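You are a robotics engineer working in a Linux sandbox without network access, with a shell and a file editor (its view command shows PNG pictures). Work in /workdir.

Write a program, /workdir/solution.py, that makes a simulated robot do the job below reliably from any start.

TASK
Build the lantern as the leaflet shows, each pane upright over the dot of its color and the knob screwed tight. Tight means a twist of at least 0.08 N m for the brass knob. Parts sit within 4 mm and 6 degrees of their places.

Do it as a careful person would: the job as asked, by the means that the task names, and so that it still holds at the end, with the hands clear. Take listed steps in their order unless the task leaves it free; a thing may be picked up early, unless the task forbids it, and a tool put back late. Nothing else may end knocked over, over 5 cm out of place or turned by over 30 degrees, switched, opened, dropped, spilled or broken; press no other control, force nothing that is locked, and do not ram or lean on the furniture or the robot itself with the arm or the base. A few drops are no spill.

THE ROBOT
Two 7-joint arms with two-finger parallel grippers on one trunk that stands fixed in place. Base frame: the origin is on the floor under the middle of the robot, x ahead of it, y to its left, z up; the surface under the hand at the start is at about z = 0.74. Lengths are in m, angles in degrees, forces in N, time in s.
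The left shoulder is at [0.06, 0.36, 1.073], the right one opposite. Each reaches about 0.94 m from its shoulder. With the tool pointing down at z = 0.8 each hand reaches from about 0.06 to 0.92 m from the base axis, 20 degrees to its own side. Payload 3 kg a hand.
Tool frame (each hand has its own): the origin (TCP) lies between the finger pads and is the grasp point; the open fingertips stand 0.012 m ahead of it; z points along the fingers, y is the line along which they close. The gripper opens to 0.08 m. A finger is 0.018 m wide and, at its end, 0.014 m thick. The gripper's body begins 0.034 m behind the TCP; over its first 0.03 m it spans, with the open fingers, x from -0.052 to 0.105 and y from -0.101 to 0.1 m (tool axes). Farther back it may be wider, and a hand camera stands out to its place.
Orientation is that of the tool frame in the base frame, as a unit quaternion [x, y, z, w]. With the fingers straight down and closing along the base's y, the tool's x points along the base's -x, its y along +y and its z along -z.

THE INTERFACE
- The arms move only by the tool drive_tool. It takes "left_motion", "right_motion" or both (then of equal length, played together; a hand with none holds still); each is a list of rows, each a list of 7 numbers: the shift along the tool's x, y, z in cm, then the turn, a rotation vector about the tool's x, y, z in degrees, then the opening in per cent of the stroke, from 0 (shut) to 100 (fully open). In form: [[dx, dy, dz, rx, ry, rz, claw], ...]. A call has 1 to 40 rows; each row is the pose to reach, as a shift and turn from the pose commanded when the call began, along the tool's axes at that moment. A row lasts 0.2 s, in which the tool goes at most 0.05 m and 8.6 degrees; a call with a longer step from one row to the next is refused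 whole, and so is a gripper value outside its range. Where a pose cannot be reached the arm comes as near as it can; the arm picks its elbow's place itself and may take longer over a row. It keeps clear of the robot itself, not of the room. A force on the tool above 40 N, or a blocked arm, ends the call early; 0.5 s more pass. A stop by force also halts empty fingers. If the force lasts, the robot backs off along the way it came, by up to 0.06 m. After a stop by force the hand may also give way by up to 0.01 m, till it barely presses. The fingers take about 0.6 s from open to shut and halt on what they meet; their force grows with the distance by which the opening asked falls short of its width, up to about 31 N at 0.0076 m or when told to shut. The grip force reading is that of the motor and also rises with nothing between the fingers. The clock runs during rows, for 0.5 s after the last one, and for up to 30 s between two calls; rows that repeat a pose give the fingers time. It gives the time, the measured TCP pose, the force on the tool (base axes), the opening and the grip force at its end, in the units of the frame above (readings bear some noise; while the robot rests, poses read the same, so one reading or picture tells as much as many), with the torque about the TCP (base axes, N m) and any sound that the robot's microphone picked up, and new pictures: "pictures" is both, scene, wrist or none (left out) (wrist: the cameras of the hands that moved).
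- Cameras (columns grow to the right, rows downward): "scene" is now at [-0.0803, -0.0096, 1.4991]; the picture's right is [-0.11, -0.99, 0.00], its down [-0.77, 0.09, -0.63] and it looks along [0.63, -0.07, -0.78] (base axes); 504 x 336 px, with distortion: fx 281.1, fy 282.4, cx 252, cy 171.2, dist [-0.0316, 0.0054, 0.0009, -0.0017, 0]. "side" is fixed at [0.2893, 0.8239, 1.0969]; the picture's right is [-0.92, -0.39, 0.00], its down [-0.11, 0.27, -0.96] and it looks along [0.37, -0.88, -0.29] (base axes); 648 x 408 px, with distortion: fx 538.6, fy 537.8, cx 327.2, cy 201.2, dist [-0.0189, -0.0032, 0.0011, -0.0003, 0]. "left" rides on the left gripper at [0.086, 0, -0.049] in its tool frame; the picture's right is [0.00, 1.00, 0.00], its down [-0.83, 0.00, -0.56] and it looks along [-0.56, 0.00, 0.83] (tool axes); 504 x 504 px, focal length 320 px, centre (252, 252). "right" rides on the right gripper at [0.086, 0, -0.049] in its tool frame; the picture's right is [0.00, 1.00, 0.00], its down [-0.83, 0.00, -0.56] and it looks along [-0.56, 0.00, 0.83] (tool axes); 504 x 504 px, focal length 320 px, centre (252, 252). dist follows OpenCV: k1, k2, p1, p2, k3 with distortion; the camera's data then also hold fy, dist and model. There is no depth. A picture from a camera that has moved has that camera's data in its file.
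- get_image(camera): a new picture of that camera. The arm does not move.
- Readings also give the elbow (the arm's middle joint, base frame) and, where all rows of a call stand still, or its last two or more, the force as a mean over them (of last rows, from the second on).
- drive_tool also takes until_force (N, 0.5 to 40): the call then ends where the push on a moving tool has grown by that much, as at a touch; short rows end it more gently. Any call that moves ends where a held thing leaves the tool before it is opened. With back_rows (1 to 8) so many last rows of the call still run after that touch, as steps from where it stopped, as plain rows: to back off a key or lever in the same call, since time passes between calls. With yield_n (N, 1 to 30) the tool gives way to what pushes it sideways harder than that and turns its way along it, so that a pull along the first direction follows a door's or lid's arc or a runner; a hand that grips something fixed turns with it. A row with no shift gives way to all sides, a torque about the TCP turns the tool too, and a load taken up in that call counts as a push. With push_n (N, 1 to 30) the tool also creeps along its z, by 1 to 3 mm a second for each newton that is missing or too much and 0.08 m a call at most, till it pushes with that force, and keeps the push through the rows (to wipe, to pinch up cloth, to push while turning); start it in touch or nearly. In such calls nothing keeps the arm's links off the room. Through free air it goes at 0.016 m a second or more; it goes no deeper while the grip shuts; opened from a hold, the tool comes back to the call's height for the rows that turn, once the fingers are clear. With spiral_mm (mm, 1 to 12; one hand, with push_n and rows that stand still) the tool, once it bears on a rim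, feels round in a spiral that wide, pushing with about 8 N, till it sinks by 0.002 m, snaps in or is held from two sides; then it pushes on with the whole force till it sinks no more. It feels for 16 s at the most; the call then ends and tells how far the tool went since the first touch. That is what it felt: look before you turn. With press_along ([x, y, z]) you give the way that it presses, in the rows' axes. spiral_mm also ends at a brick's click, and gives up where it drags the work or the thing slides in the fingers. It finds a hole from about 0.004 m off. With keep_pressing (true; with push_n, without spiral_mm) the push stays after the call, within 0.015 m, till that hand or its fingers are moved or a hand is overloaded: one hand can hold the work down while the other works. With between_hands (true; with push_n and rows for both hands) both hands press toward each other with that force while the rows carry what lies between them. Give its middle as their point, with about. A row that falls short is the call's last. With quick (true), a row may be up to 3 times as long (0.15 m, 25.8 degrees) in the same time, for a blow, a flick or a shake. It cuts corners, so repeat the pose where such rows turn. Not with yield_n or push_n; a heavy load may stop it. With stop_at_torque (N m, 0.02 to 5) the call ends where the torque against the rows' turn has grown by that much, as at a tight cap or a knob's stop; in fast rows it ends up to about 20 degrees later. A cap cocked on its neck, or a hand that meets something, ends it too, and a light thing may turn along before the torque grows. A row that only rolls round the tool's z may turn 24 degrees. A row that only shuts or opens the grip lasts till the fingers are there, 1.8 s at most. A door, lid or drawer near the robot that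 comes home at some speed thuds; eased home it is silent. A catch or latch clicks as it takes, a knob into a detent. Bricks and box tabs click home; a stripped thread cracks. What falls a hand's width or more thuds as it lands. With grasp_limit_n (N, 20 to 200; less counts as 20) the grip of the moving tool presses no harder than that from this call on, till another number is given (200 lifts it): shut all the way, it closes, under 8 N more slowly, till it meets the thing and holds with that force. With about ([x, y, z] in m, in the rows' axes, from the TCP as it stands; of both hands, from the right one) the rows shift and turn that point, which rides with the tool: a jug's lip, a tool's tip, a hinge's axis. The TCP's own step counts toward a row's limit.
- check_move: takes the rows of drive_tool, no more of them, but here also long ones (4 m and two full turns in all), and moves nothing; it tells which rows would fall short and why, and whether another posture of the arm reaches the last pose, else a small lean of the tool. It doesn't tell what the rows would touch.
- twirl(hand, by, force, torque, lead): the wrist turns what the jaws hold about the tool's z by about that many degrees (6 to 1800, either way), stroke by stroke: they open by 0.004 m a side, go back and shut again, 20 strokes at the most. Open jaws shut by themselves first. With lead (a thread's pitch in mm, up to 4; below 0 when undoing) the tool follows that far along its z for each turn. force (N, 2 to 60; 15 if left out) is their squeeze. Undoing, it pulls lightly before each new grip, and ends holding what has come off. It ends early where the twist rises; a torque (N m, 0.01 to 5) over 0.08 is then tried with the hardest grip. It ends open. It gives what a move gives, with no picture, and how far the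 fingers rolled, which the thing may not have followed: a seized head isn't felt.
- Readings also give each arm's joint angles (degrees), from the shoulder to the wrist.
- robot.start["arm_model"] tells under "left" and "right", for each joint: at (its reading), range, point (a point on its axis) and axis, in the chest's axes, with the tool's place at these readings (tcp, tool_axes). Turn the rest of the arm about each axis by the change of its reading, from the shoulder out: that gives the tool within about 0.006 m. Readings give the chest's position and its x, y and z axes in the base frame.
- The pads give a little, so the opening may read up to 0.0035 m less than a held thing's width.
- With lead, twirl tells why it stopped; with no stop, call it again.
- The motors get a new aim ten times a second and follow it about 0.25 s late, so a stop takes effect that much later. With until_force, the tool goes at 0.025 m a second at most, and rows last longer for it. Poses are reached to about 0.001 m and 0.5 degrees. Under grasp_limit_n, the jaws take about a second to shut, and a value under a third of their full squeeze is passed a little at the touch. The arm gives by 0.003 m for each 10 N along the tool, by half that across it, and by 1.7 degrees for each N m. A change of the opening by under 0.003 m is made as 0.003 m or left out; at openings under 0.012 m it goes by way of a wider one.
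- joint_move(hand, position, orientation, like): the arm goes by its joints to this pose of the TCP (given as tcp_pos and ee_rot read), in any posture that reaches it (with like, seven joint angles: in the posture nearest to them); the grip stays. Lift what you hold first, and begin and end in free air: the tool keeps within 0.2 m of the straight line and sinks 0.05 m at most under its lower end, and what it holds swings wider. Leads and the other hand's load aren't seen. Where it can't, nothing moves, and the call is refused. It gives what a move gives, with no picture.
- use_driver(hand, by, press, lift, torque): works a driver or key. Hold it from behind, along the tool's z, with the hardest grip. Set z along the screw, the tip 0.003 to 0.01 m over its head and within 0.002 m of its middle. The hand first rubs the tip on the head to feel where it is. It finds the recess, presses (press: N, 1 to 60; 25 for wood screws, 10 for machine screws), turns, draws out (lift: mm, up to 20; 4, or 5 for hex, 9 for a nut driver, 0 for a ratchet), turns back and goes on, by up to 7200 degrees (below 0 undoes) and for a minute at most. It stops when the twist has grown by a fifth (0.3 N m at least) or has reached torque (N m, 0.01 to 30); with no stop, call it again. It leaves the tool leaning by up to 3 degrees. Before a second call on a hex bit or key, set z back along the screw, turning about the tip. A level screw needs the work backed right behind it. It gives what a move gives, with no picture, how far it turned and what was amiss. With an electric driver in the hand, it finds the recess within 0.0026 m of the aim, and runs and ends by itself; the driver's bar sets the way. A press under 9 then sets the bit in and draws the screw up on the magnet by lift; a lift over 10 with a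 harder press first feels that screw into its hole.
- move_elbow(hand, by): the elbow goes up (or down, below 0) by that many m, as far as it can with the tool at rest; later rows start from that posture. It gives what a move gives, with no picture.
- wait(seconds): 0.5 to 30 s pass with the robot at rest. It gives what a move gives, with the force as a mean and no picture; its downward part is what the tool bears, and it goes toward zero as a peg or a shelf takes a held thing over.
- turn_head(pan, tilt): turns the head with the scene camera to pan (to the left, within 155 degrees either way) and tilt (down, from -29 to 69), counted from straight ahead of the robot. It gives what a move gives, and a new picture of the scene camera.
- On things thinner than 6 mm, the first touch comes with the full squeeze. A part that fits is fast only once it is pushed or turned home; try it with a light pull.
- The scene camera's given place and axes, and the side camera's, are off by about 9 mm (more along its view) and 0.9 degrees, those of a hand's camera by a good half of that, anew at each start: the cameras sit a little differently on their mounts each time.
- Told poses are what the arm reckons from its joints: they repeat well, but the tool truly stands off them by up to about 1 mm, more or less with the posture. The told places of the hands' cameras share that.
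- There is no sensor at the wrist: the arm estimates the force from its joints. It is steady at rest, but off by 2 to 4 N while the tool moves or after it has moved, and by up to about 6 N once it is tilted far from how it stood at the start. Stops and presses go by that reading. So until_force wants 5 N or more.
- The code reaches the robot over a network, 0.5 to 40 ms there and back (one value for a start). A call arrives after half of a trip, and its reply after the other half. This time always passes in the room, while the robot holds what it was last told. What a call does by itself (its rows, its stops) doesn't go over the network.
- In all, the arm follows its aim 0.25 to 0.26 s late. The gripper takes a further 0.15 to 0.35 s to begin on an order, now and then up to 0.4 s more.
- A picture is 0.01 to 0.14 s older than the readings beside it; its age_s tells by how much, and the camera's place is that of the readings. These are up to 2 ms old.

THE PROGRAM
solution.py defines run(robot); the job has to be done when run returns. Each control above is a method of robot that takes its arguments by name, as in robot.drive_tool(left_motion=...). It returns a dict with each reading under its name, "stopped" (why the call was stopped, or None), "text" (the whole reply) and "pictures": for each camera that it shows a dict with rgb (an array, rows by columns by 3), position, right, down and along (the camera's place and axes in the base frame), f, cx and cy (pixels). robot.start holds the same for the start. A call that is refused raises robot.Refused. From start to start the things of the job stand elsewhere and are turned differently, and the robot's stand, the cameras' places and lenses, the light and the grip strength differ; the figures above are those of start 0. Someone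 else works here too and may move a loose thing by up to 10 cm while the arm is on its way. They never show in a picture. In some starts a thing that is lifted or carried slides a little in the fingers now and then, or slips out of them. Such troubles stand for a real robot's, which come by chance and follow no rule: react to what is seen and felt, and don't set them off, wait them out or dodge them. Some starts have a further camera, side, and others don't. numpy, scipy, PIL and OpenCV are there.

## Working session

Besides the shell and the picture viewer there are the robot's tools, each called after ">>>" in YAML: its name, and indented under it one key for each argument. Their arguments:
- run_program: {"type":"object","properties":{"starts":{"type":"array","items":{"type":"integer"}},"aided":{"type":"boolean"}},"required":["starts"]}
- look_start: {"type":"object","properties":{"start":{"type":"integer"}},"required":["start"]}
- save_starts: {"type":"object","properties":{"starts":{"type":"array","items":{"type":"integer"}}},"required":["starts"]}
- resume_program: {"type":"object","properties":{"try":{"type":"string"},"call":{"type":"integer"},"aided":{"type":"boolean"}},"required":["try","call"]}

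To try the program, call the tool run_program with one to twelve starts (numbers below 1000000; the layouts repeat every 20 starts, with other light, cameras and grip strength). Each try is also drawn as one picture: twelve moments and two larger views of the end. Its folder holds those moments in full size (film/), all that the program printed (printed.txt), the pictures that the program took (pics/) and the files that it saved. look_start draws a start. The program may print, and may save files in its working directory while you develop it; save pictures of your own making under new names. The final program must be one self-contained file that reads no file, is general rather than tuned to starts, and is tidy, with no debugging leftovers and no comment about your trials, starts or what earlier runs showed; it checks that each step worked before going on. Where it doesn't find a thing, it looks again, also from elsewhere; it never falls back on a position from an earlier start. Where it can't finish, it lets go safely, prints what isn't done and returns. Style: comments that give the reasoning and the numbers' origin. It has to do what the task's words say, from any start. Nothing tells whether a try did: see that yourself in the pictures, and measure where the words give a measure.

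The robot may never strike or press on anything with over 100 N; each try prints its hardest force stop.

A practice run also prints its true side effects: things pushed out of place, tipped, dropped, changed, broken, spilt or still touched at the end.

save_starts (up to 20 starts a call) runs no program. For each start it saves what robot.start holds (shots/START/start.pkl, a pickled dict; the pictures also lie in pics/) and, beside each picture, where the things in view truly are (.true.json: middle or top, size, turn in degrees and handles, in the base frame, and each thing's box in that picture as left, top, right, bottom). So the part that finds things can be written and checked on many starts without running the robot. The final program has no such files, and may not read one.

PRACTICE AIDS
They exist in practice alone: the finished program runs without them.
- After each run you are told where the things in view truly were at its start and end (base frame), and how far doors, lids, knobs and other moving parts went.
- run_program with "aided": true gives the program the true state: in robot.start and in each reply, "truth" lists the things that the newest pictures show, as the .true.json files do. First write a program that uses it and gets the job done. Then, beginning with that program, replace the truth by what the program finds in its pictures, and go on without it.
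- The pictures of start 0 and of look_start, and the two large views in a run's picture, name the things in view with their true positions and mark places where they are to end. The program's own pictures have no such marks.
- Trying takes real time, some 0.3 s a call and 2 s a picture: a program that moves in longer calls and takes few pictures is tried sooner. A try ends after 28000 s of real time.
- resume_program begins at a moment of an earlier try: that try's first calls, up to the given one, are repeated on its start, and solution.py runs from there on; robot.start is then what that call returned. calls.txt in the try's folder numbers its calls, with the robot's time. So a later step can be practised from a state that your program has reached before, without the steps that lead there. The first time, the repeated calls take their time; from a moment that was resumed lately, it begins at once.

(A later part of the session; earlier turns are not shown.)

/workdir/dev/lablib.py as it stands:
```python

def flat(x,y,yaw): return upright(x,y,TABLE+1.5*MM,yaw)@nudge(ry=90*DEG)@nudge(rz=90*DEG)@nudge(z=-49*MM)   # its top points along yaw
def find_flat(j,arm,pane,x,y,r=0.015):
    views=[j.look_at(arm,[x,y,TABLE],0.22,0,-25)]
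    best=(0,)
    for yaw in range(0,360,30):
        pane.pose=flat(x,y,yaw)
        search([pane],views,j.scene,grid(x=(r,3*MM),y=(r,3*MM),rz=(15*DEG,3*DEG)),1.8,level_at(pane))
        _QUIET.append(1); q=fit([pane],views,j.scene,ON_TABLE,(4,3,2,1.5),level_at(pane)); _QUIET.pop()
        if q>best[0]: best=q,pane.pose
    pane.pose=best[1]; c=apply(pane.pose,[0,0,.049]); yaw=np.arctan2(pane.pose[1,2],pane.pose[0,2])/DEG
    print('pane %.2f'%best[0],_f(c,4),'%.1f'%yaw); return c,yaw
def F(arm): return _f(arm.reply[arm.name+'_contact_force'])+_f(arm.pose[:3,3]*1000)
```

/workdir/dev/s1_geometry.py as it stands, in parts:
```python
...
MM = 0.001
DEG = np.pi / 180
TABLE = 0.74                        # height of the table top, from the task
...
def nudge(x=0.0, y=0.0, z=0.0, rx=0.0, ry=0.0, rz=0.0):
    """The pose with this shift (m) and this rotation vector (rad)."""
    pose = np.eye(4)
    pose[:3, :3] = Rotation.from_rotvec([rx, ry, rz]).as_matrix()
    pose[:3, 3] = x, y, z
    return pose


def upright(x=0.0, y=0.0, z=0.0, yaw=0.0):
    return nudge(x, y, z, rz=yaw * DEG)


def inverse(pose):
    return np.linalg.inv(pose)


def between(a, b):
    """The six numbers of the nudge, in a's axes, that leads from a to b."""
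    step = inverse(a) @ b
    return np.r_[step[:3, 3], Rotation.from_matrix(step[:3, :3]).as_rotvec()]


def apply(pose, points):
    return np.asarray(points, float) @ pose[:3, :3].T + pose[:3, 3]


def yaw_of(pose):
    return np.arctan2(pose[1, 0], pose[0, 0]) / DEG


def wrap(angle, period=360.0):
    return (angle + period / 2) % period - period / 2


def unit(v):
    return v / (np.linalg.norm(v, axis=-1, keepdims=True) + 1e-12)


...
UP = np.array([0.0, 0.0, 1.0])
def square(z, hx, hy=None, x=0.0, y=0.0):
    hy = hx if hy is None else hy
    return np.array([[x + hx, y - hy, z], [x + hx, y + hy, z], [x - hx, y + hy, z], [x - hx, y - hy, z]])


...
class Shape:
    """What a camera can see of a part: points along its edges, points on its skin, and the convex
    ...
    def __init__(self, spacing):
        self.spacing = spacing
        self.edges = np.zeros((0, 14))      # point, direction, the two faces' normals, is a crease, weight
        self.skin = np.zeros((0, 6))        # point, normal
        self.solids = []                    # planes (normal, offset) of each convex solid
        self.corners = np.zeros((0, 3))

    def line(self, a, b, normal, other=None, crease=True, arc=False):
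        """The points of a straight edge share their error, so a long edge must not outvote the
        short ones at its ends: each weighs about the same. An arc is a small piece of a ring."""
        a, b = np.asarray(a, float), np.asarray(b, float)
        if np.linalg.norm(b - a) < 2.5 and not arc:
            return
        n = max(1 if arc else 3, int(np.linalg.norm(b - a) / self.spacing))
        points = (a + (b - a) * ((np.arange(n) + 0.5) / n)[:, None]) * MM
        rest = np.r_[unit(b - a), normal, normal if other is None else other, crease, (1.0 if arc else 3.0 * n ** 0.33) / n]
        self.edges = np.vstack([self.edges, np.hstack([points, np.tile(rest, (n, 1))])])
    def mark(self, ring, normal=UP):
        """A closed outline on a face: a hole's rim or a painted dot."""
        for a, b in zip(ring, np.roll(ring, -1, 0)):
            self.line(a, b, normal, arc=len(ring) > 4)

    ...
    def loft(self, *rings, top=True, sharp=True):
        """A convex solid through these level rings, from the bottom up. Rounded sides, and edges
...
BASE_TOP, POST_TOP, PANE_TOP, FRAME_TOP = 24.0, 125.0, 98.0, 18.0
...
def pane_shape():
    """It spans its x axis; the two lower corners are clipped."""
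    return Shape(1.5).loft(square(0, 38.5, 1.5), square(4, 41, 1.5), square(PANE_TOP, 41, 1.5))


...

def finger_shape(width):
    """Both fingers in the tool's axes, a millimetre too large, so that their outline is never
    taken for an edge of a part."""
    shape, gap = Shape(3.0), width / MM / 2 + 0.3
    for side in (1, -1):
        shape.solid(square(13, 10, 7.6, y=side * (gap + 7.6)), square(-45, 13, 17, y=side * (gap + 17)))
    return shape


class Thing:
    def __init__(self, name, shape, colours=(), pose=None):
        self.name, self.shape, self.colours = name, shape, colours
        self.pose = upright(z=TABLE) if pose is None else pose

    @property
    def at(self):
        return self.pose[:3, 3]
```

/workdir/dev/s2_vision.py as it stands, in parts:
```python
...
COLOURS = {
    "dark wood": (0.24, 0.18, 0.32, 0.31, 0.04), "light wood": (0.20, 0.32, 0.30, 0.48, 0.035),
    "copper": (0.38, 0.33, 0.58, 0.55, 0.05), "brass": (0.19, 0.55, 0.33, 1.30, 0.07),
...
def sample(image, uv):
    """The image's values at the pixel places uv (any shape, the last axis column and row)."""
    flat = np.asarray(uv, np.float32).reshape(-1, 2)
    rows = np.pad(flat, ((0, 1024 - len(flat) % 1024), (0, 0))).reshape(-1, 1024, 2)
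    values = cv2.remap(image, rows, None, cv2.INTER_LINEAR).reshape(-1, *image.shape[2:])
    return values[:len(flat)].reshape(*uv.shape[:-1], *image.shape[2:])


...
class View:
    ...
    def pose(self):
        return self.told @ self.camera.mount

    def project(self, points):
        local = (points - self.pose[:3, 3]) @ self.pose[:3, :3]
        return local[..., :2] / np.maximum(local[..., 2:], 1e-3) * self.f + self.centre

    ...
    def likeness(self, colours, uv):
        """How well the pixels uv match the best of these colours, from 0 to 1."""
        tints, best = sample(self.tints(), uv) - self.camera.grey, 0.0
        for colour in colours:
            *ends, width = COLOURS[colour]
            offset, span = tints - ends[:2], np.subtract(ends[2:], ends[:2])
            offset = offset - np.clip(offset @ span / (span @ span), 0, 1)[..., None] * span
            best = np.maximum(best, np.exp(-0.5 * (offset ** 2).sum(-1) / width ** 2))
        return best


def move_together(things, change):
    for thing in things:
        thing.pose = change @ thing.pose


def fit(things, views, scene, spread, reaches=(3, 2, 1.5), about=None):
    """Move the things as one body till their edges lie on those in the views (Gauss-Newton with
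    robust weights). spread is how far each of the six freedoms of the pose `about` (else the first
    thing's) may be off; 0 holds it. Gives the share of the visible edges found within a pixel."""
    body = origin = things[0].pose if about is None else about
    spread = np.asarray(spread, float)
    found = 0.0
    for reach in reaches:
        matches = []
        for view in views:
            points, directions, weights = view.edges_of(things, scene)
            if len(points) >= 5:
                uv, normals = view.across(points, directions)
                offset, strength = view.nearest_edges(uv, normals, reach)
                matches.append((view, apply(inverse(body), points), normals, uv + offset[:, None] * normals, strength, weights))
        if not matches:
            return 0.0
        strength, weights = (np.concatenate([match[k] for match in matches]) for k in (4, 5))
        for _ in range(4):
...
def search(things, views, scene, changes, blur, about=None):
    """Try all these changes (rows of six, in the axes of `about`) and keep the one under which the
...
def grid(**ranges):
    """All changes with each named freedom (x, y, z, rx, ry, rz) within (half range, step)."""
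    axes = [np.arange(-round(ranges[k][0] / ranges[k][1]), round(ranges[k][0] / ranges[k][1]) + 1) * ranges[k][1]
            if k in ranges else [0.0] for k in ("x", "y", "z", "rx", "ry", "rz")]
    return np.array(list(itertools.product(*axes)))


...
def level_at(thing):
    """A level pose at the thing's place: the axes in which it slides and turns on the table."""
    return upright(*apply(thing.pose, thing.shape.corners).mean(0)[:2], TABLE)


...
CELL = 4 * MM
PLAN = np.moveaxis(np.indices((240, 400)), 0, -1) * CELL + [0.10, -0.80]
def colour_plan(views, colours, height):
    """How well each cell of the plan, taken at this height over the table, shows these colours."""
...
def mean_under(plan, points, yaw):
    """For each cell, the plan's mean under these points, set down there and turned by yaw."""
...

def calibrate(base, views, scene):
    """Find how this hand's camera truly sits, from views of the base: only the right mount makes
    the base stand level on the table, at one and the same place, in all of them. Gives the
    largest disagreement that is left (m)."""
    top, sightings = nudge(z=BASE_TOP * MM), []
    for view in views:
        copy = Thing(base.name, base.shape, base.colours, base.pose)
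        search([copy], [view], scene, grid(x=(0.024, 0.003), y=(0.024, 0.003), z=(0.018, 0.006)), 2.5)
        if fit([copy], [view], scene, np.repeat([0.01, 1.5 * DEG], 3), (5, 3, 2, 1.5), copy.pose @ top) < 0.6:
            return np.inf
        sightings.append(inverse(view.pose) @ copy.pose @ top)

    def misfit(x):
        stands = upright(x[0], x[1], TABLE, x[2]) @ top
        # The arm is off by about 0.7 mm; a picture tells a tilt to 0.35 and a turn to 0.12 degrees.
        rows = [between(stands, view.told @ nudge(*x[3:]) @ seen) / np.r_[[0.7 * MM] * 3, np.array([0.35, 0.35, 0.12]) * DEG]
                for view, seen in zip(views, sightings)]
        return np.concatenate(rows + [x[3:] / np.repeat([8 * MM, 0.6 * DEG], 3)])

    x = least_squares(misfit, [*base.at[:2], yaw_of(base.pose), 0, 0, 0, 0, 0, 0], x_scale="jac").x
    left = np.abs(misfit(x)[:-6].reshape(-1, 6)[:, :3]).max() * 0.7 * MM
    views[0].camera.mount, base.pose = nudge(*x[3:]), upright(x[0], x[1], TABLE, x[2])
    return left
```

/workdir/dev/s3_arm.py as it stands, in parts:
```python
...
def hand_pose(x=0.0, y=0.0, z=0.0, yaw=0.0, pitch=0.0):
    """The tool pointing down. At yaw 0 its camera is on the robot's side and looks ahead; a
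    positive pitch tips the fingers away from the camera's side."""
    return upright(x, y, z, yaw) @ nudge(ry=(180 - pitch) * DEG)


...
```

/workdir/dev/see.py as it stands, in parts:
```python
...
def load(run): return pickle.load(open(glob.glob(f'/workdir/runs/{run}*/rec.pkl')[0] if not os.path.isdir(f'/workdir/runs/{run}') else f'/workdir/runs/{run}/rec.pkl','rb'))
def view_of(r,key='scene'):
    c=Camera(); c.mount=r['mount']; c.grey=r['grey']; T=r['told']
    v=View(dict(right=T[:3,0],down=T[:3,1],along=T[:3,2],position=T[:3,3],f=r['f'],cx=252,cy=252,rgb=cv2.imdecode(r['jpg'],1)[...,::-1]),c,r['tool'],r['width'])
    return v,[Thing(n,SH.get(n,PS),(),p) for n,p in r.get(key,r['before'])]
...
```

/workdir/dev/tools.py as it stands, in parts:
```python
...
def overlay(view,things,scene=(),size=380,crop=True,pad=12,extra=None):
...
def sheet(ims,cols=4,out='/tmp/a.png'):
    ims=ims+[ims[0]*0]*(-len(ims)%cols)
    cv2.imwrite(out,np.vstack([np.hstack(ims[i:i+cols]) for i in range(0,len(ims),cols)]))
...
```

>>> resume_program:
  try: "029_start13"
  call: 92

```text
start 13: the program ran to its end; ended at 186 s after 31 calls; force stops 1, the hardest at 80 N; side effects: none; picture: runs/030_start13/film.png
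truly, at the start (base frame, m): lantern base middle [0.688, -0.024, 0.752], turned 1.0 degrees; brass cup middle [0.7, 0.108, 0.75], turned 12.0 degrees; battery tea light middle [0.468, -0.454, 0.763], turned 94.0 degrees; grooved post middle [0.751, 0.351, 0.807], turned -120.0 degrees; grooved post middle [0.726, 0.307, 0.807], turned 150.0 degrees; grooved post middle [0.701, 0.264, 0.807], turned -120.0 degrees; grooved post middle [0.676, 0.221, 0.807], turned 150.0 degrees; red heart pane middle [0.705, -0.218, 0.794], turned -88.0 degrees; yellow star pane middle [0.625, -0.22, 0.794], turned -88.0 degrees; green fir pane middle [0.745, -0.217, 0.794], turned -88.0 degrees; blue flower pane middle [0.665, -0.219, 0.794], turned -88.0 degrees; top frame middle [0.519, 0.313, 0.749], turned 131.0 degrees; copper roof middle [0.597, -0.411, 0.771], turned 125.0 degrees; brass knob middle [0.527, -0.027, 0.755], turned -152.0 degrees; post block middle [0.713, 0.286, 0.75], turned -120.0 degrees; pane block middle [0.685, -0.219, 0.749], turned -88.0 degrees
truly, at the end (base frame, m): lantern base middle [0.688, -0.024, 0.752], turned 1.0 degrees; brass cup middle [0.7, 0.108, 0.75], turned 12.0 degrees; battery tea light middle [0.468, -0.454, 0.763], turned 94.0 degrees; grooved post middle [0.751, 0.351, 0.807], turned -120.0 degrees; grooved post middle [0.726, 0.307, 0.807], turned 150.0 degrees; grooved post middle [0.701, 0.264, 0.807], turned -120.0 degrees; grooved post middle [0.676, 0.221, 0.807], turned 150.0 degrees; red heart pane middle [0.705, -0.218, 0.794], turned -88.0 degrees; yellow star pane middle [0.466, -0.252, 0.741], turned -87.0 degrees; green fir pane middle [0.745, -0.217, 0.794], turned -88.0 degrees; blue flower pane middle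 [0.665, -0.219, 0.794], turned -88.0 degrees; top frame middle [0.519, 0.313, 0.749], turned 131.0 degrees; copper roof middle [0.597, -0.411, 0.771], turned 125.0 degrees; brass knob middle [0.527, -0.027, 0.755], turned -152.0 degrees; pane block middle [0.685, -0.219, 0.749], turned -88.0 degrees
pane 0.72 [0.4600 -0.2327 0.7415] -177.3
pane free [0.3 0.0 3.6][459.6 -233.1 764.6]
 touch [-0.2 -0.1 2.2][459.2 -233.2 755.5]
 slid [-4.7 1.0 17.0][479.4 -233.0 755.1] None
 slid [5.1 0.8 16.5][463.1 -233.0 755.4] None
 slid y [-0.6 3.9 14.7][461.6 -250.8 755.3] None
table free [-0.7 0.8 2.4][470.8 -349.5 763.9]
 touch [0.6 -0.4 3.9][470.2 -349.9 752.7]
 slid [1.8 0.3 2.8][474.3 -349.4 752.5] stopped in row 4 (right hand): the force on the tool passed its limit at 80 N (the readings are from after the stop); the commanded pose is now the measured one
 slid [11.5 0.0 15.5][457.8 -349.6 752.6] None
 slid y [6.4 1.4 15.7][455.0 -369.4 752.8] None
pane 0.75 [0.4621 -0.2520 0.7415] -177.3
{'stopped': None, 'text': 'right hand would fall short: row 2 (row 2: the arm is stretched; short by 0.651 m and 43.0 degrees; no clear posture reaches the last pose from here)', 'right hand would fall short': 'row 2 (row 2: the arm is stretched; short by 0.651 m and 43.0 degrees; no clear posture reaches the last pose from here)'}
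```

```bash
cd /workdir; cat > dev/ik.py <<'E'
exec(open('/workdir/dev/tools.py').read())
S=pickle.load(open('/workdir/shots/0/start.pkl','rb'))
def fk(q,side='right',pts=False):
    m=S['arm_model'][side]; T=upright(0,0,1.0733); P=[]
    for a,p,ax,qq in zip(m['at'],m['point'],m['axis'],q):
        P.append(apply(T,p)); T=T@nudge(*p)@nudge(0,0,0,*unit(np.array(ax))*(qq-a)*DEG)@nudge(*-np.array(p))
    E=nudge(*m['tcp']); E[:3,:3]=Rotation.from_matrix(np.array(m['tool_axes']).T).as_matrix()
    return (T@E,P) if pts else T@E
def ik(T,q0,side='right',w=1e-5):
    R=np.array(S['arm_model'][side]['range']); 
    f=lambda q:np.r_[between(fk(q,side),T)*[1,1,1,.3,.3,.3],w*(q-R.mean(1))/(R[:,1]-R[:,0])*100]
    r=least_squares(f,np.clip(q0,R[:,0]+1,R[:,1]-1),bounds=(R[:,0],R[:,1]),max_nfev=40); return r.x,np.linalg.norm(r.fun[:6]),np.minimum(r.x-R[:,0],R[:,1]-r.x).min()
if __name__=='__main__':
  for y in (-0.6,-0.36,-0.15,0.05,0.2):
    for phi in (-30,0,30):
      for s in (1,-1):
        q=np.array(S['arm_model']['right']['at'])
        T0=hand_pose(0.385,y,0.80,phi+90*s)
        for t in (0,15,30,45,60,75,90):
            T=nudge(*T0[:3,3])@nudge(0,0,0,*(upright(yaw=phi)[:3,1]*-t*DEG))@nudge(*-T0[:3,3])@T0
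            if t==90: T[2,3]=0.7415
            q,e,m=ik(T,q,w=1e-3); q,e,m=ik(T,q,w=1e-6)
        print(y,phi,s,'err %.3f margin %.0f'%(e,m),q.round(0),fk(q,pts=True)[1][3].round(2))
E
python dev/ik.py
```

```text
-0.6 -30 1 err 0.101 margin 0 [-153.   99.   27.  153.  -73.  -33. -162.] [-0.19 -0.53  0.95]
-0.6 -30 -1 err 0.000 margin 20 [ -72.   53.   13.  154.  144.  106. -113.] [ 0.17 -0.64  1.2 ]
-0.6 0 1 err 0.025 margin 0 [-134.   99.   31.  131. -110.  -33. -117.] [-0.12 -0.61  0.95]
-0.6 0 -1 err 0.000 margin 30 [ -68.   49.    2.  144.  113.   94. -103.] [ 0.17 -0.63  1.22]
-0.6 30 1 err 0.012 margin 0 [-151.   99.   48.  139.  -15.   37. -209.] [-0.18 -0.56  0.97]
-0.6 30 -1 err 0.000 margin 43 [-66.  50.  -0. 131.  83.  90. -91.] [ 0.18 -0.63  1.21]
-0.36 -30 1 err 0.000 margin 5 [  42.   52.   -2.  153. -108.   97.  114.] [ 0.28 -0.16  1.2 ]
-0.36 -30 -1 err 0.024 margin 0 [114.  99. -21. 137. 121. -33. 119.] [-0.03 -0.07  0.95]
-0.36 0 1 err 0.000 margin 1 [  34.   60.   -6.  162. -143.  122.  118.] [ 0.33 -0.19  1.16]
-0.36 0 -1 err 0.000 margin 15 [ -61.   65.   14.  159.  124.  105. -133.] [ 0.23 -0.63  1.13]
-0.36 30 1 err 0.022 margin 0 [-113.   99.   20.  139. -116.  -33. -126.] [-0.03 -0.65  0.95]
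-0.36 30 -1 err 0.000 margin 21 [ -50.   52.    7.  153.  105.   91. -115.] [ 0.26 -0.58  1.2 ]
-0.15 -30 1 err 0.000 margin 25 [ 65.  49.  -0. 134. -85.  90.  94.] [ 0.18 -0.09  1.22]
-0.15 -30 -1 err 0.054 margin 0 [127.  99. -44. 117. 163. -33.  58.] [-0.08 -0.08  0.97]
-0.15 0 1 err 0.000 margin 15 [  60.   49.    2.  148. -117.   99.  104.] [ 0.2  -0.1   1.22]
-0.15 0 -1 err 0.028 margin 0 [135.  99. -29. 133. 111. -33. 119.] [-0.12 -0.12  0.95]
-0.15 30 1 err 0.000 margin 6 [  53.   53.   -6.  157. -158.  116.  105.] [ 0.25 -0.12  1.2 ]
-0.15 30 -1 err 0.000 margin 19 [ -26.   65.   24.  155.  137.  102. -130.] [ 0.36 -0.47  1.14]
0.05 -30 1 err 0.000 margin 40 [ 81.  59.  -6. 104. -72.  90.  72.] [ 0.12 -0.05  1.17]
0.05 -30 -1 err 0.136 margin 0 [125.  99. -54. 100. 164. -33.  46.] [-0.06 -0.07  0.98]
0.05 0 1 err 0.000 margin 35 [  71.   52.    3.  123. -108.   90.   84.] [ 0.16 -0.08  1.2 ]
0.05 0 -1 err 0.046 margin 0 [129.  99. -46. 104. 132. -33.  76.] [-0.08 -0.09  0.97]
0.05 30 1 err 0.000 margin 16 [  58.   49.    6.  137. -148.   97.   89.] [ 0.21 -0.11  1.22]
0.05 30 -1 err 0.132 margin 0 [147.  99. -59. 118. 164.  -5.  39.] [-0.16 -0.13  0.98]
0.2 -30 1 err 0.000 margin 21 [ 88.  78. -14.  65. -62.  95.  51.] [ 0.09 -0.04  1.06]
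0.2 -30 -1 err 0.202 margin 0 [120.  99. -59.  84. 164. -33.  39.] [-0.03 -0.06  0.98]
0.2 0 1 err 0.000 margin 37 [  79.   62.   -2.   95. -100.   84.   68.] [ 0.12 -0.05  1.15]
0.2 0 -1 err 0.093 margin 0 [120.  99. -54.  82. 141. -33.  55.] [-0.04 -0.06  0.98]
0.2 30 1 err 0.000 margin 22 [  64.   56.    7.  113. -142.   84.   78.] [ 0.19 -0.08  1.18]
0.2 30 -1 err 0.048 margin 0 [123.  99. -49. 100.  82. -33. 111.] [-0.05 -0.07  0.97]
```

```bash
cd /workdir; python - <<'E'
import cv2,numpy as np,glob
ims=[]
for s in (0,1,2,3,5,7,8,11,14,16,17,19):
    f=glob.glob(f'shots/{s}/pics/*scene.png')[0]; im=cv2.imread(f); cv2.putText(im,str(s),(3,20),0,.7,(0,255,255),2); ims.append(cv2.resize(im,(420,280)))
cv2.imwrite('/tmp/a.png',np.vstack([np.hstack(ims[i:i+3]) for i in range(0,12,3)]))
E
```

```text
(no output)
```

View /tmp/a.png

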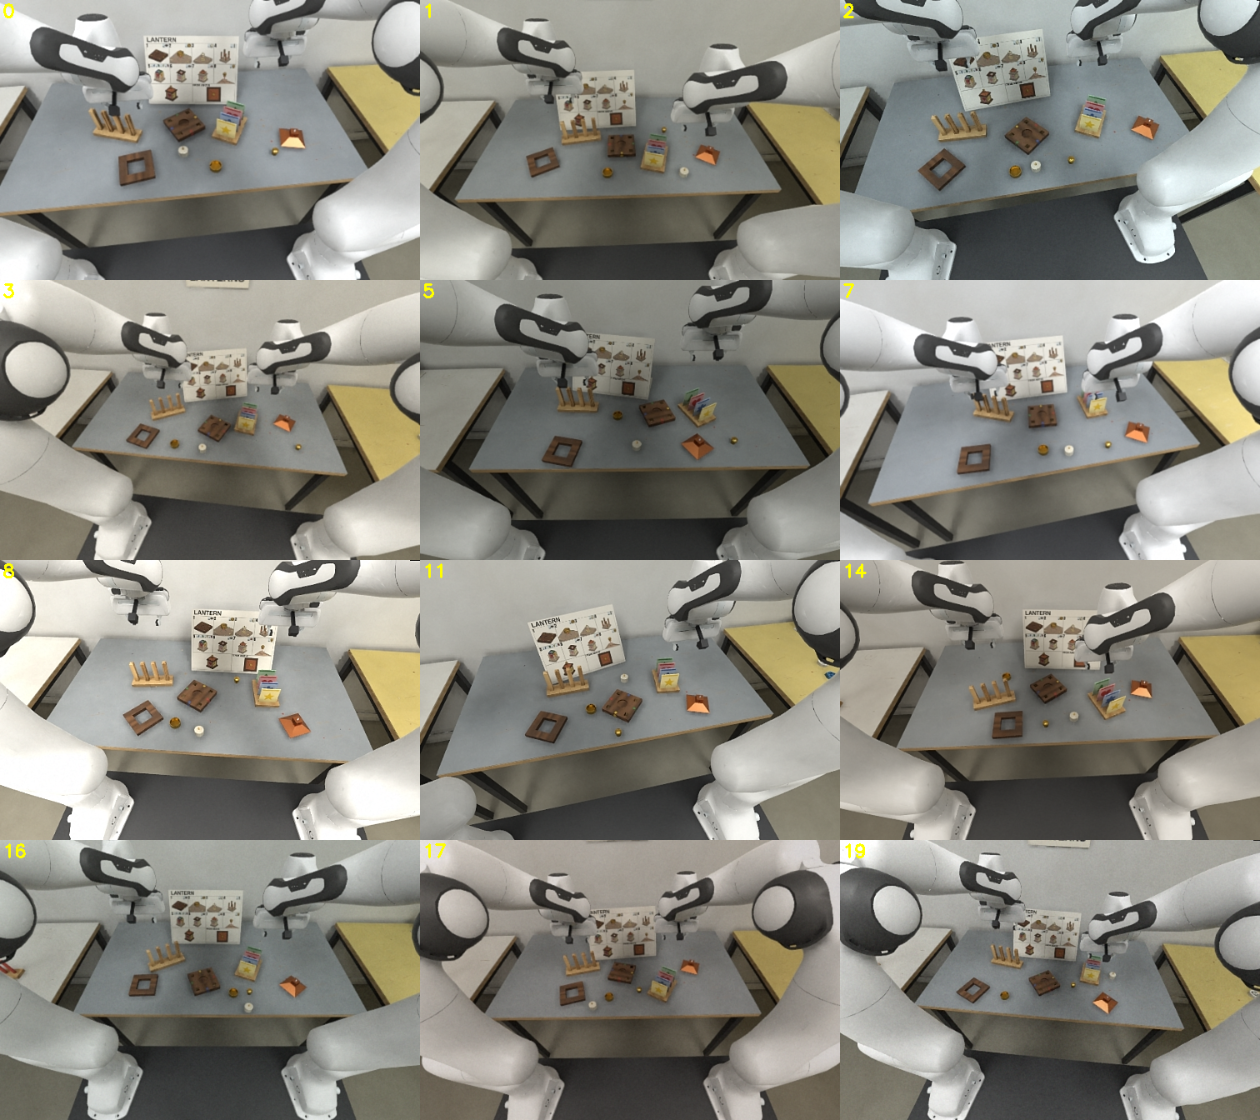

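```bash
cd /workdir; python - <<'E'
__name__='x'; exec(open('dev/see.py').read())
r=load('029_start13'); ims=[]
for i in (-3,-1):
    v,sc=view_of(r[i]); ims.append(v.rgb[...,::-1].astype(np.uint8))
r=load('030_start13'); v,sc=view_of(r[0]); ims.append(v.rgb[...,::-1].astype(np.uint8))
sheet(ims,3)
E
grep -h DROP runs/027*/log.txt runs/018*/log.txt | cut -c1-150; for s in 13 14 15 17 18 19; do tail -1 runs/027_start$s/calls.txt; done; grep -h "left the tool" runs/027_start14/log.txt | cut -c1-300
```

```text
 543.7 #79 EVENT DROP top frame 4.9s after grip at [0.631 -0.010 0.923] w 0.0
 233.7 #35 EVENT DROP post 5.2s after grip at [0.570 0.076 1.009] w 0.0
 415.8 #59 EVENT DROP blue pane 1.4s after grip at [0.557 -0.355 0.932] w 0.0
 592.2 #94 EVENT DROP roof 1.4s after grip at [0.687 -0.354 0.904] w 0.0
 287.5 #41 EVENT DROP post 1.4s after grip at [0.730 0.208 0.984] w 0.0
 100.8 #13 EVENT DROP cup 2.0s after grip at [0.461 0.290 0.916] w 0.0
 153.3 #23 EVENT DROP cup 50.0s after grip at [0.633 0.014 0.799] w 0.0364
 376.0 #60 EVENT DROP yellow pane 1.5s after grip at [0.569 -0.103 0.954] w 0.0
414 543.7 s drive_tool
180 233.7 s drive_tool
310 415.8 s drive_tool
467 592.2 s drive_tool
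214 287.5 s drive_tool
70 100.8 s drive_tool
 233.7 #35   left MOVE stopped in row 14 (left hand): the held thing left the tool err [-57.8 130.7 -0.2][0.24 0.31 38.35] F [-0.7, 0.0, -0.2] w 0.0 post z 154.9
```

View /tmp/a.png

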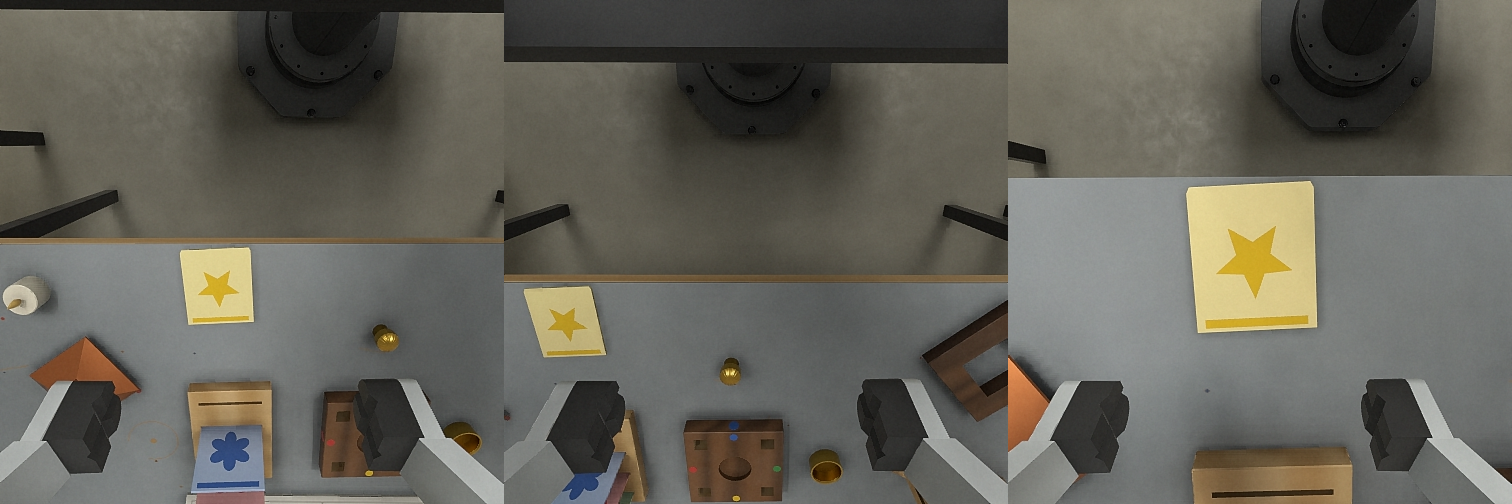

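```bash
cd /workdir; python - <<'E'
__name__='x'; exec(open('dev/see.py').read()); exec(open('dev/lablib.py').read())
r=load('030_start13'); v,sc=view_of(r[0])
p=Thing('pane',pane_shape(),['yellow'],flat(0.46,-0.2327,2.7))
print(fit([p],[v],sc,[.002,.002,.001,.01,.01,.03],(3,2,1.5),level_at(p)), p.pose[:3])
s=np.sign(p.pose[2,1])*1.5
def prof(P):
    b=sample(v.rgb,v.project(apply(p.pose,P*MM)))[...,2].mean(1); return b
z=np.arange(80,99,.1); b=prof(np.stack(np.broadcast_arrays(np.arange(-25,25)[None],s,z[:,None]),-1)); m=(b.min()+np.median(b[:30]))/2; print('z',z[:-20][b[:-20]<m][[0,-1]])
x=np.arange(-39,39,.1); b=prof(np.stack(np.broadcast_arrays(x[:,None],s,np.arange(89,93,.5)[None]),-1)); print('x',x[b<m][[0,-1]])
E
cat runs/027_start{9,10,11,12,16,20}/log.txt | awk '/TAKE/{n=$4" "$5} /fingers 0/{print n,$5}' | sed 's/ left//;s/ right//;s/[a-z]* pane/pane/' | sort | uniq -c | awk '{print}' | tr '\n' ';'; echo; grep -h "hold " runs/027_start{9,10,11,12,16,20}/log.txt | awk '{print $NF}' | sort -n | uniq -c | tr '\n' ';'
```

```text
0.6984280078356915 [[-0.05 -0.    1.    0.41]
 [ 1.   -0.    0.05 -0.23]
 [ 0.    1.    0.    0.74]]
z [92.1 96.9]
      2 cup 0.0456;      1 cup 0.0458;      2 cup 0.0462;      1 cup 0.0464;      1 knob 0.0;      2 knob 0.0248;      1 knob 0.0252;      1 knob 0.0254;      2 knob 0.0255;      2 pane 0.0022;      3 pane 0.0023;      4 pane 0.0024;      3 pane 0.0025;      2 pane 0.0029;      5 pane 0.003;      1 pane 0.0031;      4 pane 0.0032;      4 post 0.0178;      4 post 0.0179;     12 post 0.018;      4 post 0.0181;      2 roof 0.0294;      1 roof 0.0295;      1 roof 0.0296;      2 roof 0.0297;      3 tea light 0.0367;      1 tea light 0.0371;      2 tea light 0.0372;      1 top frame 0.0305;      2 top frame 0.0307;      2 top frame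 0.0308;      1 top frame 0.0309;
      7 0.0021;      6 0.0022;     13 0.0023;     19 0.0024;      9 0.0025;      8 0.0029;     37 0.003;      3 0.0031;     17 0.0032;     12 0.0178;     14 0.0179;     37 0.018;     14 0.0181;     11 0.0248;      3 0.0252;      4 0.0254;      7 0.0255;      8 0.0294;      3 0.0295;      3 0.0296;      7 0.0297;      3 0.0305;      3 0.0306;      6 0.0307;      7 0.0308;     10 0.0367;      8 0.0371;      8 0.0372;      8 0.0456;     10 0.0458;     17 0.046;     12 0.0462;Traceback (most recent call last):
  File "<stdin>", line 9, in <module>
IndexError: index 0 is out of bounds for axis 0 with size 0
```

```bash
cd /workdir; python - <<'E'
__name__='x'; exec(open('dev/see.py').read()); exec(open('dev/lablib.py').read())
r=load('030_start13'); ims=[]
for k,y in ((0,-0.2327),(1,-0.252)):
    v,sc=view_of(r[k])
    p=Thing('pane',pane_shape(),['yellow'],flat(0.461,y,2.7))
    search([p],[v],sc,grid(x=(.006,.001),y=(.003,.001)),1,level_at(p))
    print(fit([p],[v],sc,[.002,.002,.005,.01,.01,.03],(3,2,1.5),level_at(p)), p.at)
    s=np.sign(p.pose[2,1])*1.5
    def prof(P): return sample(v.rgb,v.project(apply(p.pose,P*MM)))[...,2].mean(1)
    z=np.arange(84,101,.5); b=prof(np.stack(np.broadcast_arrays(np.arange(-25,25)[None],s,z[:,None]),-1)); print(dict(zip(z.tolist(),b.round().astype(int).tolist())))
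    x=np.r_[np.arange(-38,-32,.5),np.arange(32,38,.5)]; b=prof(np.stack(np.broadcast_arrays(x[:,None],s,np.arange(91,93,.5)[None]),-1)); print(dict(zip(x.tolist(),b.round().astype(int).tolist())))
    ims.append(overlay(v,[p],sc,500))
sheet(ims,2)
E
```

```text
1.0 [ 0.41 -0.23  0.74]
{84.0: 141, 84.5: 141, 85.0: 141, 85.5: 141, 86.0: 141, 86.5: 141, 87.0: 141, 87.5: 141, 88.0: 140, 88.5: 136, 89.0: 112, 89.5: 71, 90.0: 51, 90.5: 44, 91.0: 40, 91.5: 39, 92.0: 39, 92.5: 39, 93.0: 39, 93.5: 40, 94.0: 43, 94.5: 50, 95.0: 69, 95.5: 110, 96.0: 134, 96.5: 140, 97.0: 149, 97.5: 159, 98.0: 129, 98.5: 89, 99.0: 97, 99.5: 110, 100.0: 115, 100.5: 117}
{-38.0: 145, -37.5: 145, -37.0: 145, -36.5: 144, -36.0: 140, -35.5: 125, -35.0: 96, -34.5: 57, -34.0: 48, -33.5: 44, -33.0: 42, -32.5: 42, 32.0: 38, 32.5: 38, 33.0: 38, 33.5: 40, 34.0: 45, 34.5: 56, 35.0: 99, 35.5: 123, 36.0: 133, 36.5: 135, 37.0: 135, 37.5: 135}
1.0 [ 0.42 -0.25  0.74]
{84.0: 123, 84.5: 123, 85.0: 123, 85.5: 123, 86.0: 122, 86.5: 123, 87.0: 123, 87.5: 122, 88.0: 121, 88.5: 118, 89.0: 97, 89.5: 60, 90.0: 43, 90.5: 37, 91.0: 34, 91.5: 33, 92.0: 33, 92.5: 33, 93.0: 34, 93.5: 35, 94.0: 37, 94.5: 42, 95.0: 60, 95.5: 95, 96.0: 116, 96.5: 121, 97.0: 130, 97.5: 139, 98.0: 112, 98.5: 80, 99.0: 86, 99.5: 97, 100.0: 101, 100.5: 102}
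{-38.0: 123, -37.5: 124, -37.0: 125, -36.5: 124, -36.0: 121, -35.5: 108, -35.0: 75, -34.5: 50, -34.0: 40, -33.5: 36, -33.0: 34, -32.5: 35, 32.0: 32, 32.5: 32, 33.0: 31, 33.5: 32, 34.0: 37, 34.5: 51, 35.0: 81, 35.5: 106, 36.0: 115, 36.5: 116, 37.0: 116, 37.5: 117}
```

View /tmp/a.png

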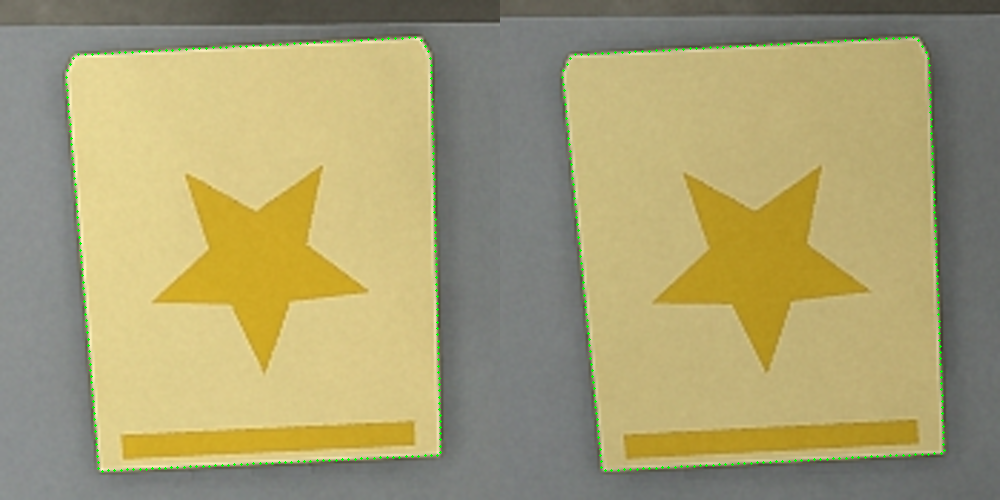

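```bash
cd /workdir; cp -r dev dev_bak1; python - <<'E'
import re
p='dev/s1_geometry.py'; s=open(p).read()
s=s.replace('''    """It spans its x axis; the two lower corners are clipped."""
    return Shape(1.5).loft(square(0, 38.5, 1.5), square(4, 41, 1.5), square(PANE_TOP, 41, 1.5))
''','''    """It spans its x axis. The two lower corners are clipped, and a printed bar marks the top."""
    shape = Shape(1.5).loft(square(0, 38.5, 1.5), square(4, 41, 1.5), square(PANE_TOP, 41, 1.5))
    for face in (1, -1):
        shape.mark(square(1.6 * face, 35, 3, y=92.2)[:, [0, 2, 1]], [0, face, 0])
    return shape
''')
s=s.replace('''def finger_shape(width):''','''def table_shape():
    """Only its near edge, which runs along its y axis."""
    shape = Shape(10.0)
    shape.line([0, -550, 0], [0, 550, 0], UP)
    return shape


def finger_shape(width):''')
s=s.replace('''def wrap(angle''','''def tilt_of(pose):
    """The angle (degrees) between the pose's z axis and straight up."""
    return np.arccos(np.clip(pose[2, 2], -1, 1)) / DEG


def wrap(angle''')
s=s.replace('''        self.corners = np.zeros((0, 3))

''','''        self.corners = np.zeros((0, 3))

    @property
    def middle(self):
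        return (self.corners.min(0) + self.corners.max(0)) / 2

    @property
    def points(self):
        return np.vstack([self.edges[::2, :3], self.skin[:, :3], self.corners])

''')
s+='''
    @property
    def middle(self):
        """Its pose, with the origin moved to its middle."""
        return self.pose @ nudge(*self.shape.middle)
'''
open(p,'w').write(s)

p='dev/s2_vision.py'; s=open(p).read()
s=s.replace('''    "dark wood": (0.24''','''    "table": (0.0, 0.0, 0.005, 0.01, 0.03),
    "dark wood": (0.24''')
s=s.replace('''        return best


def move_together''','''        return best

    def evidence(self, colours, scene, table):
        """For each pixel, the depth of the known thing that it should show, and how far it speaks
        for (0.7) or against (-0.9) a stray thing of these colours in front of that."""
        uv, eye = np.moveaxis(np.indices(self.size).T, 0, 0).astype(float), self.pose[:3, 3]
        rays = np.dstack([(uv - self.centre) / self.f, np.ones(uv.shape[:2])]) @ self.pose[:3, :3].T
        depth = (TABLE - eye[2]) / np.minimum(rays[..., 2], -0.05)
        on_table = apply(inverse(table.pose), eye + rays * depth[..., None])[..., 0] > 0
        usual = np.where(on_table, self.likeness(["table"], uv), self.likeness(["light wood", "dark wood"], uv))
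        for thing in [self.fingers, *scene]:
            outline = self.project(apply(thing.pose, thing.shape.corners))
            box = ((uv >= outline.min(0)) & (uv <= outline.max(0))).all(-1)
            first = depth[box]
            for planes in thing.shape.solids:
                rate = rays[box] @ (thing.pose[:3, :3] @ planes[:, :3].T)
                cut = -(planes[:, :3] @ apply(inverse(thing.pose), eye) + planes[:, 3]) / np.where(rate == 0, 1e-12, rate)
                enter, leave = np.where(rate < 0, cut, 0).max(1), np.where(rate < 0, np.inf, cut).min(1)
                first = np.where(enter < leave, np.minimum(first, enter), first)
            # The leaflet has pictures of all parts, so any colour is usual there.
            hit = self.likeness(thing.colours, uv[box]) if thing.name != "leaflet" else 1.0
            usual[box], depth[box] = np.where(first < depth[box], hit, usual[box]), first
        return np.dstack([depth, self.likeness(colours, uv) - 0.6 * usual - 0.3]).astype(np.float32)


def move_together''').replace("np.moveaxis(np.indices(self.size).T, 0, 0).astype(float)","np.indices(self.size, float).T")
s=s.replace('''def calibrate(base''','''def locate_table(table, views, before):
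    """The table's near edge, at an x under `before`: its colour lies beyond that line, not short of it."""
    top, yaws = colour_plan(views, ["table"], 0), range(-12, 13, 2)
    strip = np.mgrid[0.004:0.04:CELL, -0.4:0.4:CELL, 0:1].reshape(3, -1).T
    middle = PLAN.shape[1] // 2
    scores = np.array([(mean_under(top, strip, yaw) - mean_under(top, strip * [-1, 1, 1], yaw))[:, middle] for yaw in yaws])
    k, i = np.unravel_index(np.argmax(scores * (PLAN[:, middle, 0] < before)), scores.shape)
    table.pose = upright(*PLAN[i, middle], TABLE, yaws[k])
    return fit([table], views, [], [3 * MM, 0, 0, 0, 0, DEG], (4, 2))


ASKEW = np.repeat([3 * MM, 4 * DEG], 3)
CUBE = Rotation.create_group("O")


def locate_fallen(part, views, scene, table, around, radius, guesses=()):
    """Look for a part that may lie in any attitude, within `radius` of a point, and leave it at
    the best pose. Thousands of poses climb at random toward where the pictures show stray pixels
    of its colour; the best of them, and the guesses, are then fitted to the edges. Gives the quality."""
    random = np.random.default_rng(0)
    others = [thing for thing in scene if thing is not part]
    maps = [view.evidence(part.colours, others, table) for view in views]
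    corners = part.shape.corners - part.shape.middle
    body = random.permutation(np.vstack([part.shape.skin[:, :3], part.shape.edges[::8, :3]]))[:80] - part.shape.middle

    def support(points):
        total = -1.0 * (points[..., 2] < TABLE - 2 * MM)
        for view, known in zip(views, maps):
            depth, speaks = np.moveaxis(sample(known, view.project(points)), -1, 0)
            total += speaks * (apply(inverse(view.pose), points)[..., 2] < depth + 3 * MM) / len(views)
        return total

    def score(turns, places):
        return support(0.94 * body @ turns.as_matrix().transpose(0, 2, 1) + places[:, None]).mean(1)

    # Start with some point of the body on a promising spot; half of the poses lie flat on the table.
    count = 3000
    spots = around + random.uniform(-radius, radius, (200000, 3))
    spots[:, 2] = TABLE + np.abs(spots[:, 2] - TABLE) * random.uniform(0, 1, len(spots)) ** (radius > 0.1)
    spots = spots[np.argsort(-support(spots) + random.uniform(0, 0.2, len(spots)))[:count]]
    flat = Rotation.from_rotvec(random.uniform(0, 2 * np.pi, (count // 2, 1)) * UP) * CUBE[random.integers(24, size=count // 2)]
    turns = Rotation.concatenate([flat, Rotation.from_quat(random.normal(size=(count // 2, 4)))])
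    places = spots - turns.apply(random.choice(body, count))
    places[:count // 2, 2] = TABLE - (corners @ flat.as_matrix()[:, 2].T).min(0)
    best, size = score(turns, places), np.linalg.norm(corners, axis=1).max()
    for stride in np.geomspace(0.3, 0.02, 70):
        steps = random.normal(size=(len(best), 6)) * stride * random.integers(2, size=(len(best), 6))
        new_turns, new_places = Rotation.from_rotvec(steps[:, 3:]) * turns, places + steps[:, :3] * size
        tried = score(new_turns, new_places)
        better = (tried > best)[:, None]
        best = np.maximum(best, tried)
        keep = np.argsort(-best)[:int(0.965 * len(best))]
        turns = Rotation.from_quat(np.where(better, new_turns.as_quat(), turns.as_quat())[keep])
        places, best = np.where(better, new_places, places)[keep], best[keep]

    def rate(pose):
        part.pose = pose
        edges = fit([part], views, others, ASKEW, (4, 3, 2, 1.5), part.middle)
        speaks = support(apply(part.middle, 0.94 * body)).mean()
        return edges * np.clip(0.6 + speaks, 0, 1), part.pose

    # An outline is much the same end for end, so try the winner turned over in all likely ways too.
    poses = [nudge(*place, *turn) @ nudge(*-part.shape.middle) for place, turn in zip(places[:60:5], turns[:60:5].as_rotvec())]
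    quality, part.pose = max(map(rate, [*guesses, *poses]), key=lambda rated: rated[0])
    turns = Rotation.from_matrix(part.pose[:3, :3]) * CUBE
    scores = score(turns, np.tile(part.middle[:3, 3], (24, 1)))
    poses = [nudge(*part.middle[:3, 3], *turn) @ nudge(*-part.shape.middle) for turn in turns[scores > scores.max() - 0.25].as_rotvec()]
    quality, part.pose = max([(quality + 0.005, part.pose), *map(rate, poses)], key=lambda rated: rated[0])
    return quality


def calibrate(base''')
open(p,'w').write(s)
E
python - <<'E'
__name__='x'; exec(open('/workdir/dev/see.py').read())
for s in list(range(9,21)):
    r=load('027_start%d'%s); 
    V=[view_of(r[i],'before')[0] for i in (0,1,2,7)]
    for v,i in zip(V,(0,1,2,7)): v.camera.mount=[x for x in r if x['h']==r[i]['h']][-1]['mount']
    base=[p for n,p in r[12]['before'] if n=='base'][0]
    t=Thing('table',table_shape()); q=locate_table(t,V,base[0,3]); print(s,'%.2f'%q,t.at*1000,'%.1f'%yaw_of(t.pose),'base',base[:2,3]*1000)
r=load('029_start13'); V=[view_of(x)[0] for x in r[-3:]]; sc=view_of(r[-1])[1]
C={'base':['dark wood'],'top frame':['dark wood'],'roof':['copper'],'cup':['brass'],'knob':['brass'],'tea light':['white'],'leaflet':['paper']}
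for t in sc: t.colours=C.get(t.name,[t.name.split()[0]] if t.name.endswith('pane') else ['light wood'])
t=Thing('table',table_shape()); locate_table(t,V,.6)
p=Thing('pane',pane_shape(),['yellow']); t0=time.time()
print(locate_fallen(p,V,sc,t,np.array([.5,-.15,.74]),.3),time.time()-t0); print(p.pose,p.middle[:3,3]*1000)
e=V[0].evidence(['yellow'],sc,t); e2=V[0].evidence(['light wood'],sc,t)
sheet([overlay(V[0],[p],sc,504,False)]+[cv2.cvtColor(((x[...,1]+1)*140).clip(0,255).astype(np.uint8),cv2.COLOR_GRAY2BGR) for x in (e,e2)],3)
E
```

```text
9 1.00 [260.49  -0.   740.  ] -0.1 base [542.07 143.16]
10 0.82 [410.45   0.   740.  ] -0.2 base [678.34 -16.89]
11 0.99 [359.62  -0.   740.  ] 0.1 base [ 539.25 -119.9 ]
12 1.00 [309.61  -0.   740.  ] -0.1 base [437.58  15.2 ]
13 0.90 [408.74   0.   740.  ] 0.0 base [686.31 -23.54]
14 0.71 [308.58   0.   740.  ] -0.1 base [606.18  -2.35]
15 0.92 [308.58   0.   740.  ] 0.0 base [598.04 -64.63]
16 1.00 [309.03   0.   740.  ] 0.1 base [494.38  43.76]
17 1.00 [360.73   0.   740.  ] 0.0 base [645.92  57.92]
18 1.00 [360.56  -0.   740.  ] -0.1 base [703.23 -13.33]
19 0.99 [360.53   0.   740.  ] 0.0 base [575.94  84.89]
20 0.98 [310.68   0.   740.  ] -0.1 base [643.86  18.73]
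0.917663559915429 2.701052665710449
[[ 0.05  0.    1.    0.41]
 [-1.    0.    0.05 -0.23]
 [-0.   -1.    0.    0.74]
 [ 0.    0.    0.    1.  ]] [ 462.63 -232.71  741.71]
```

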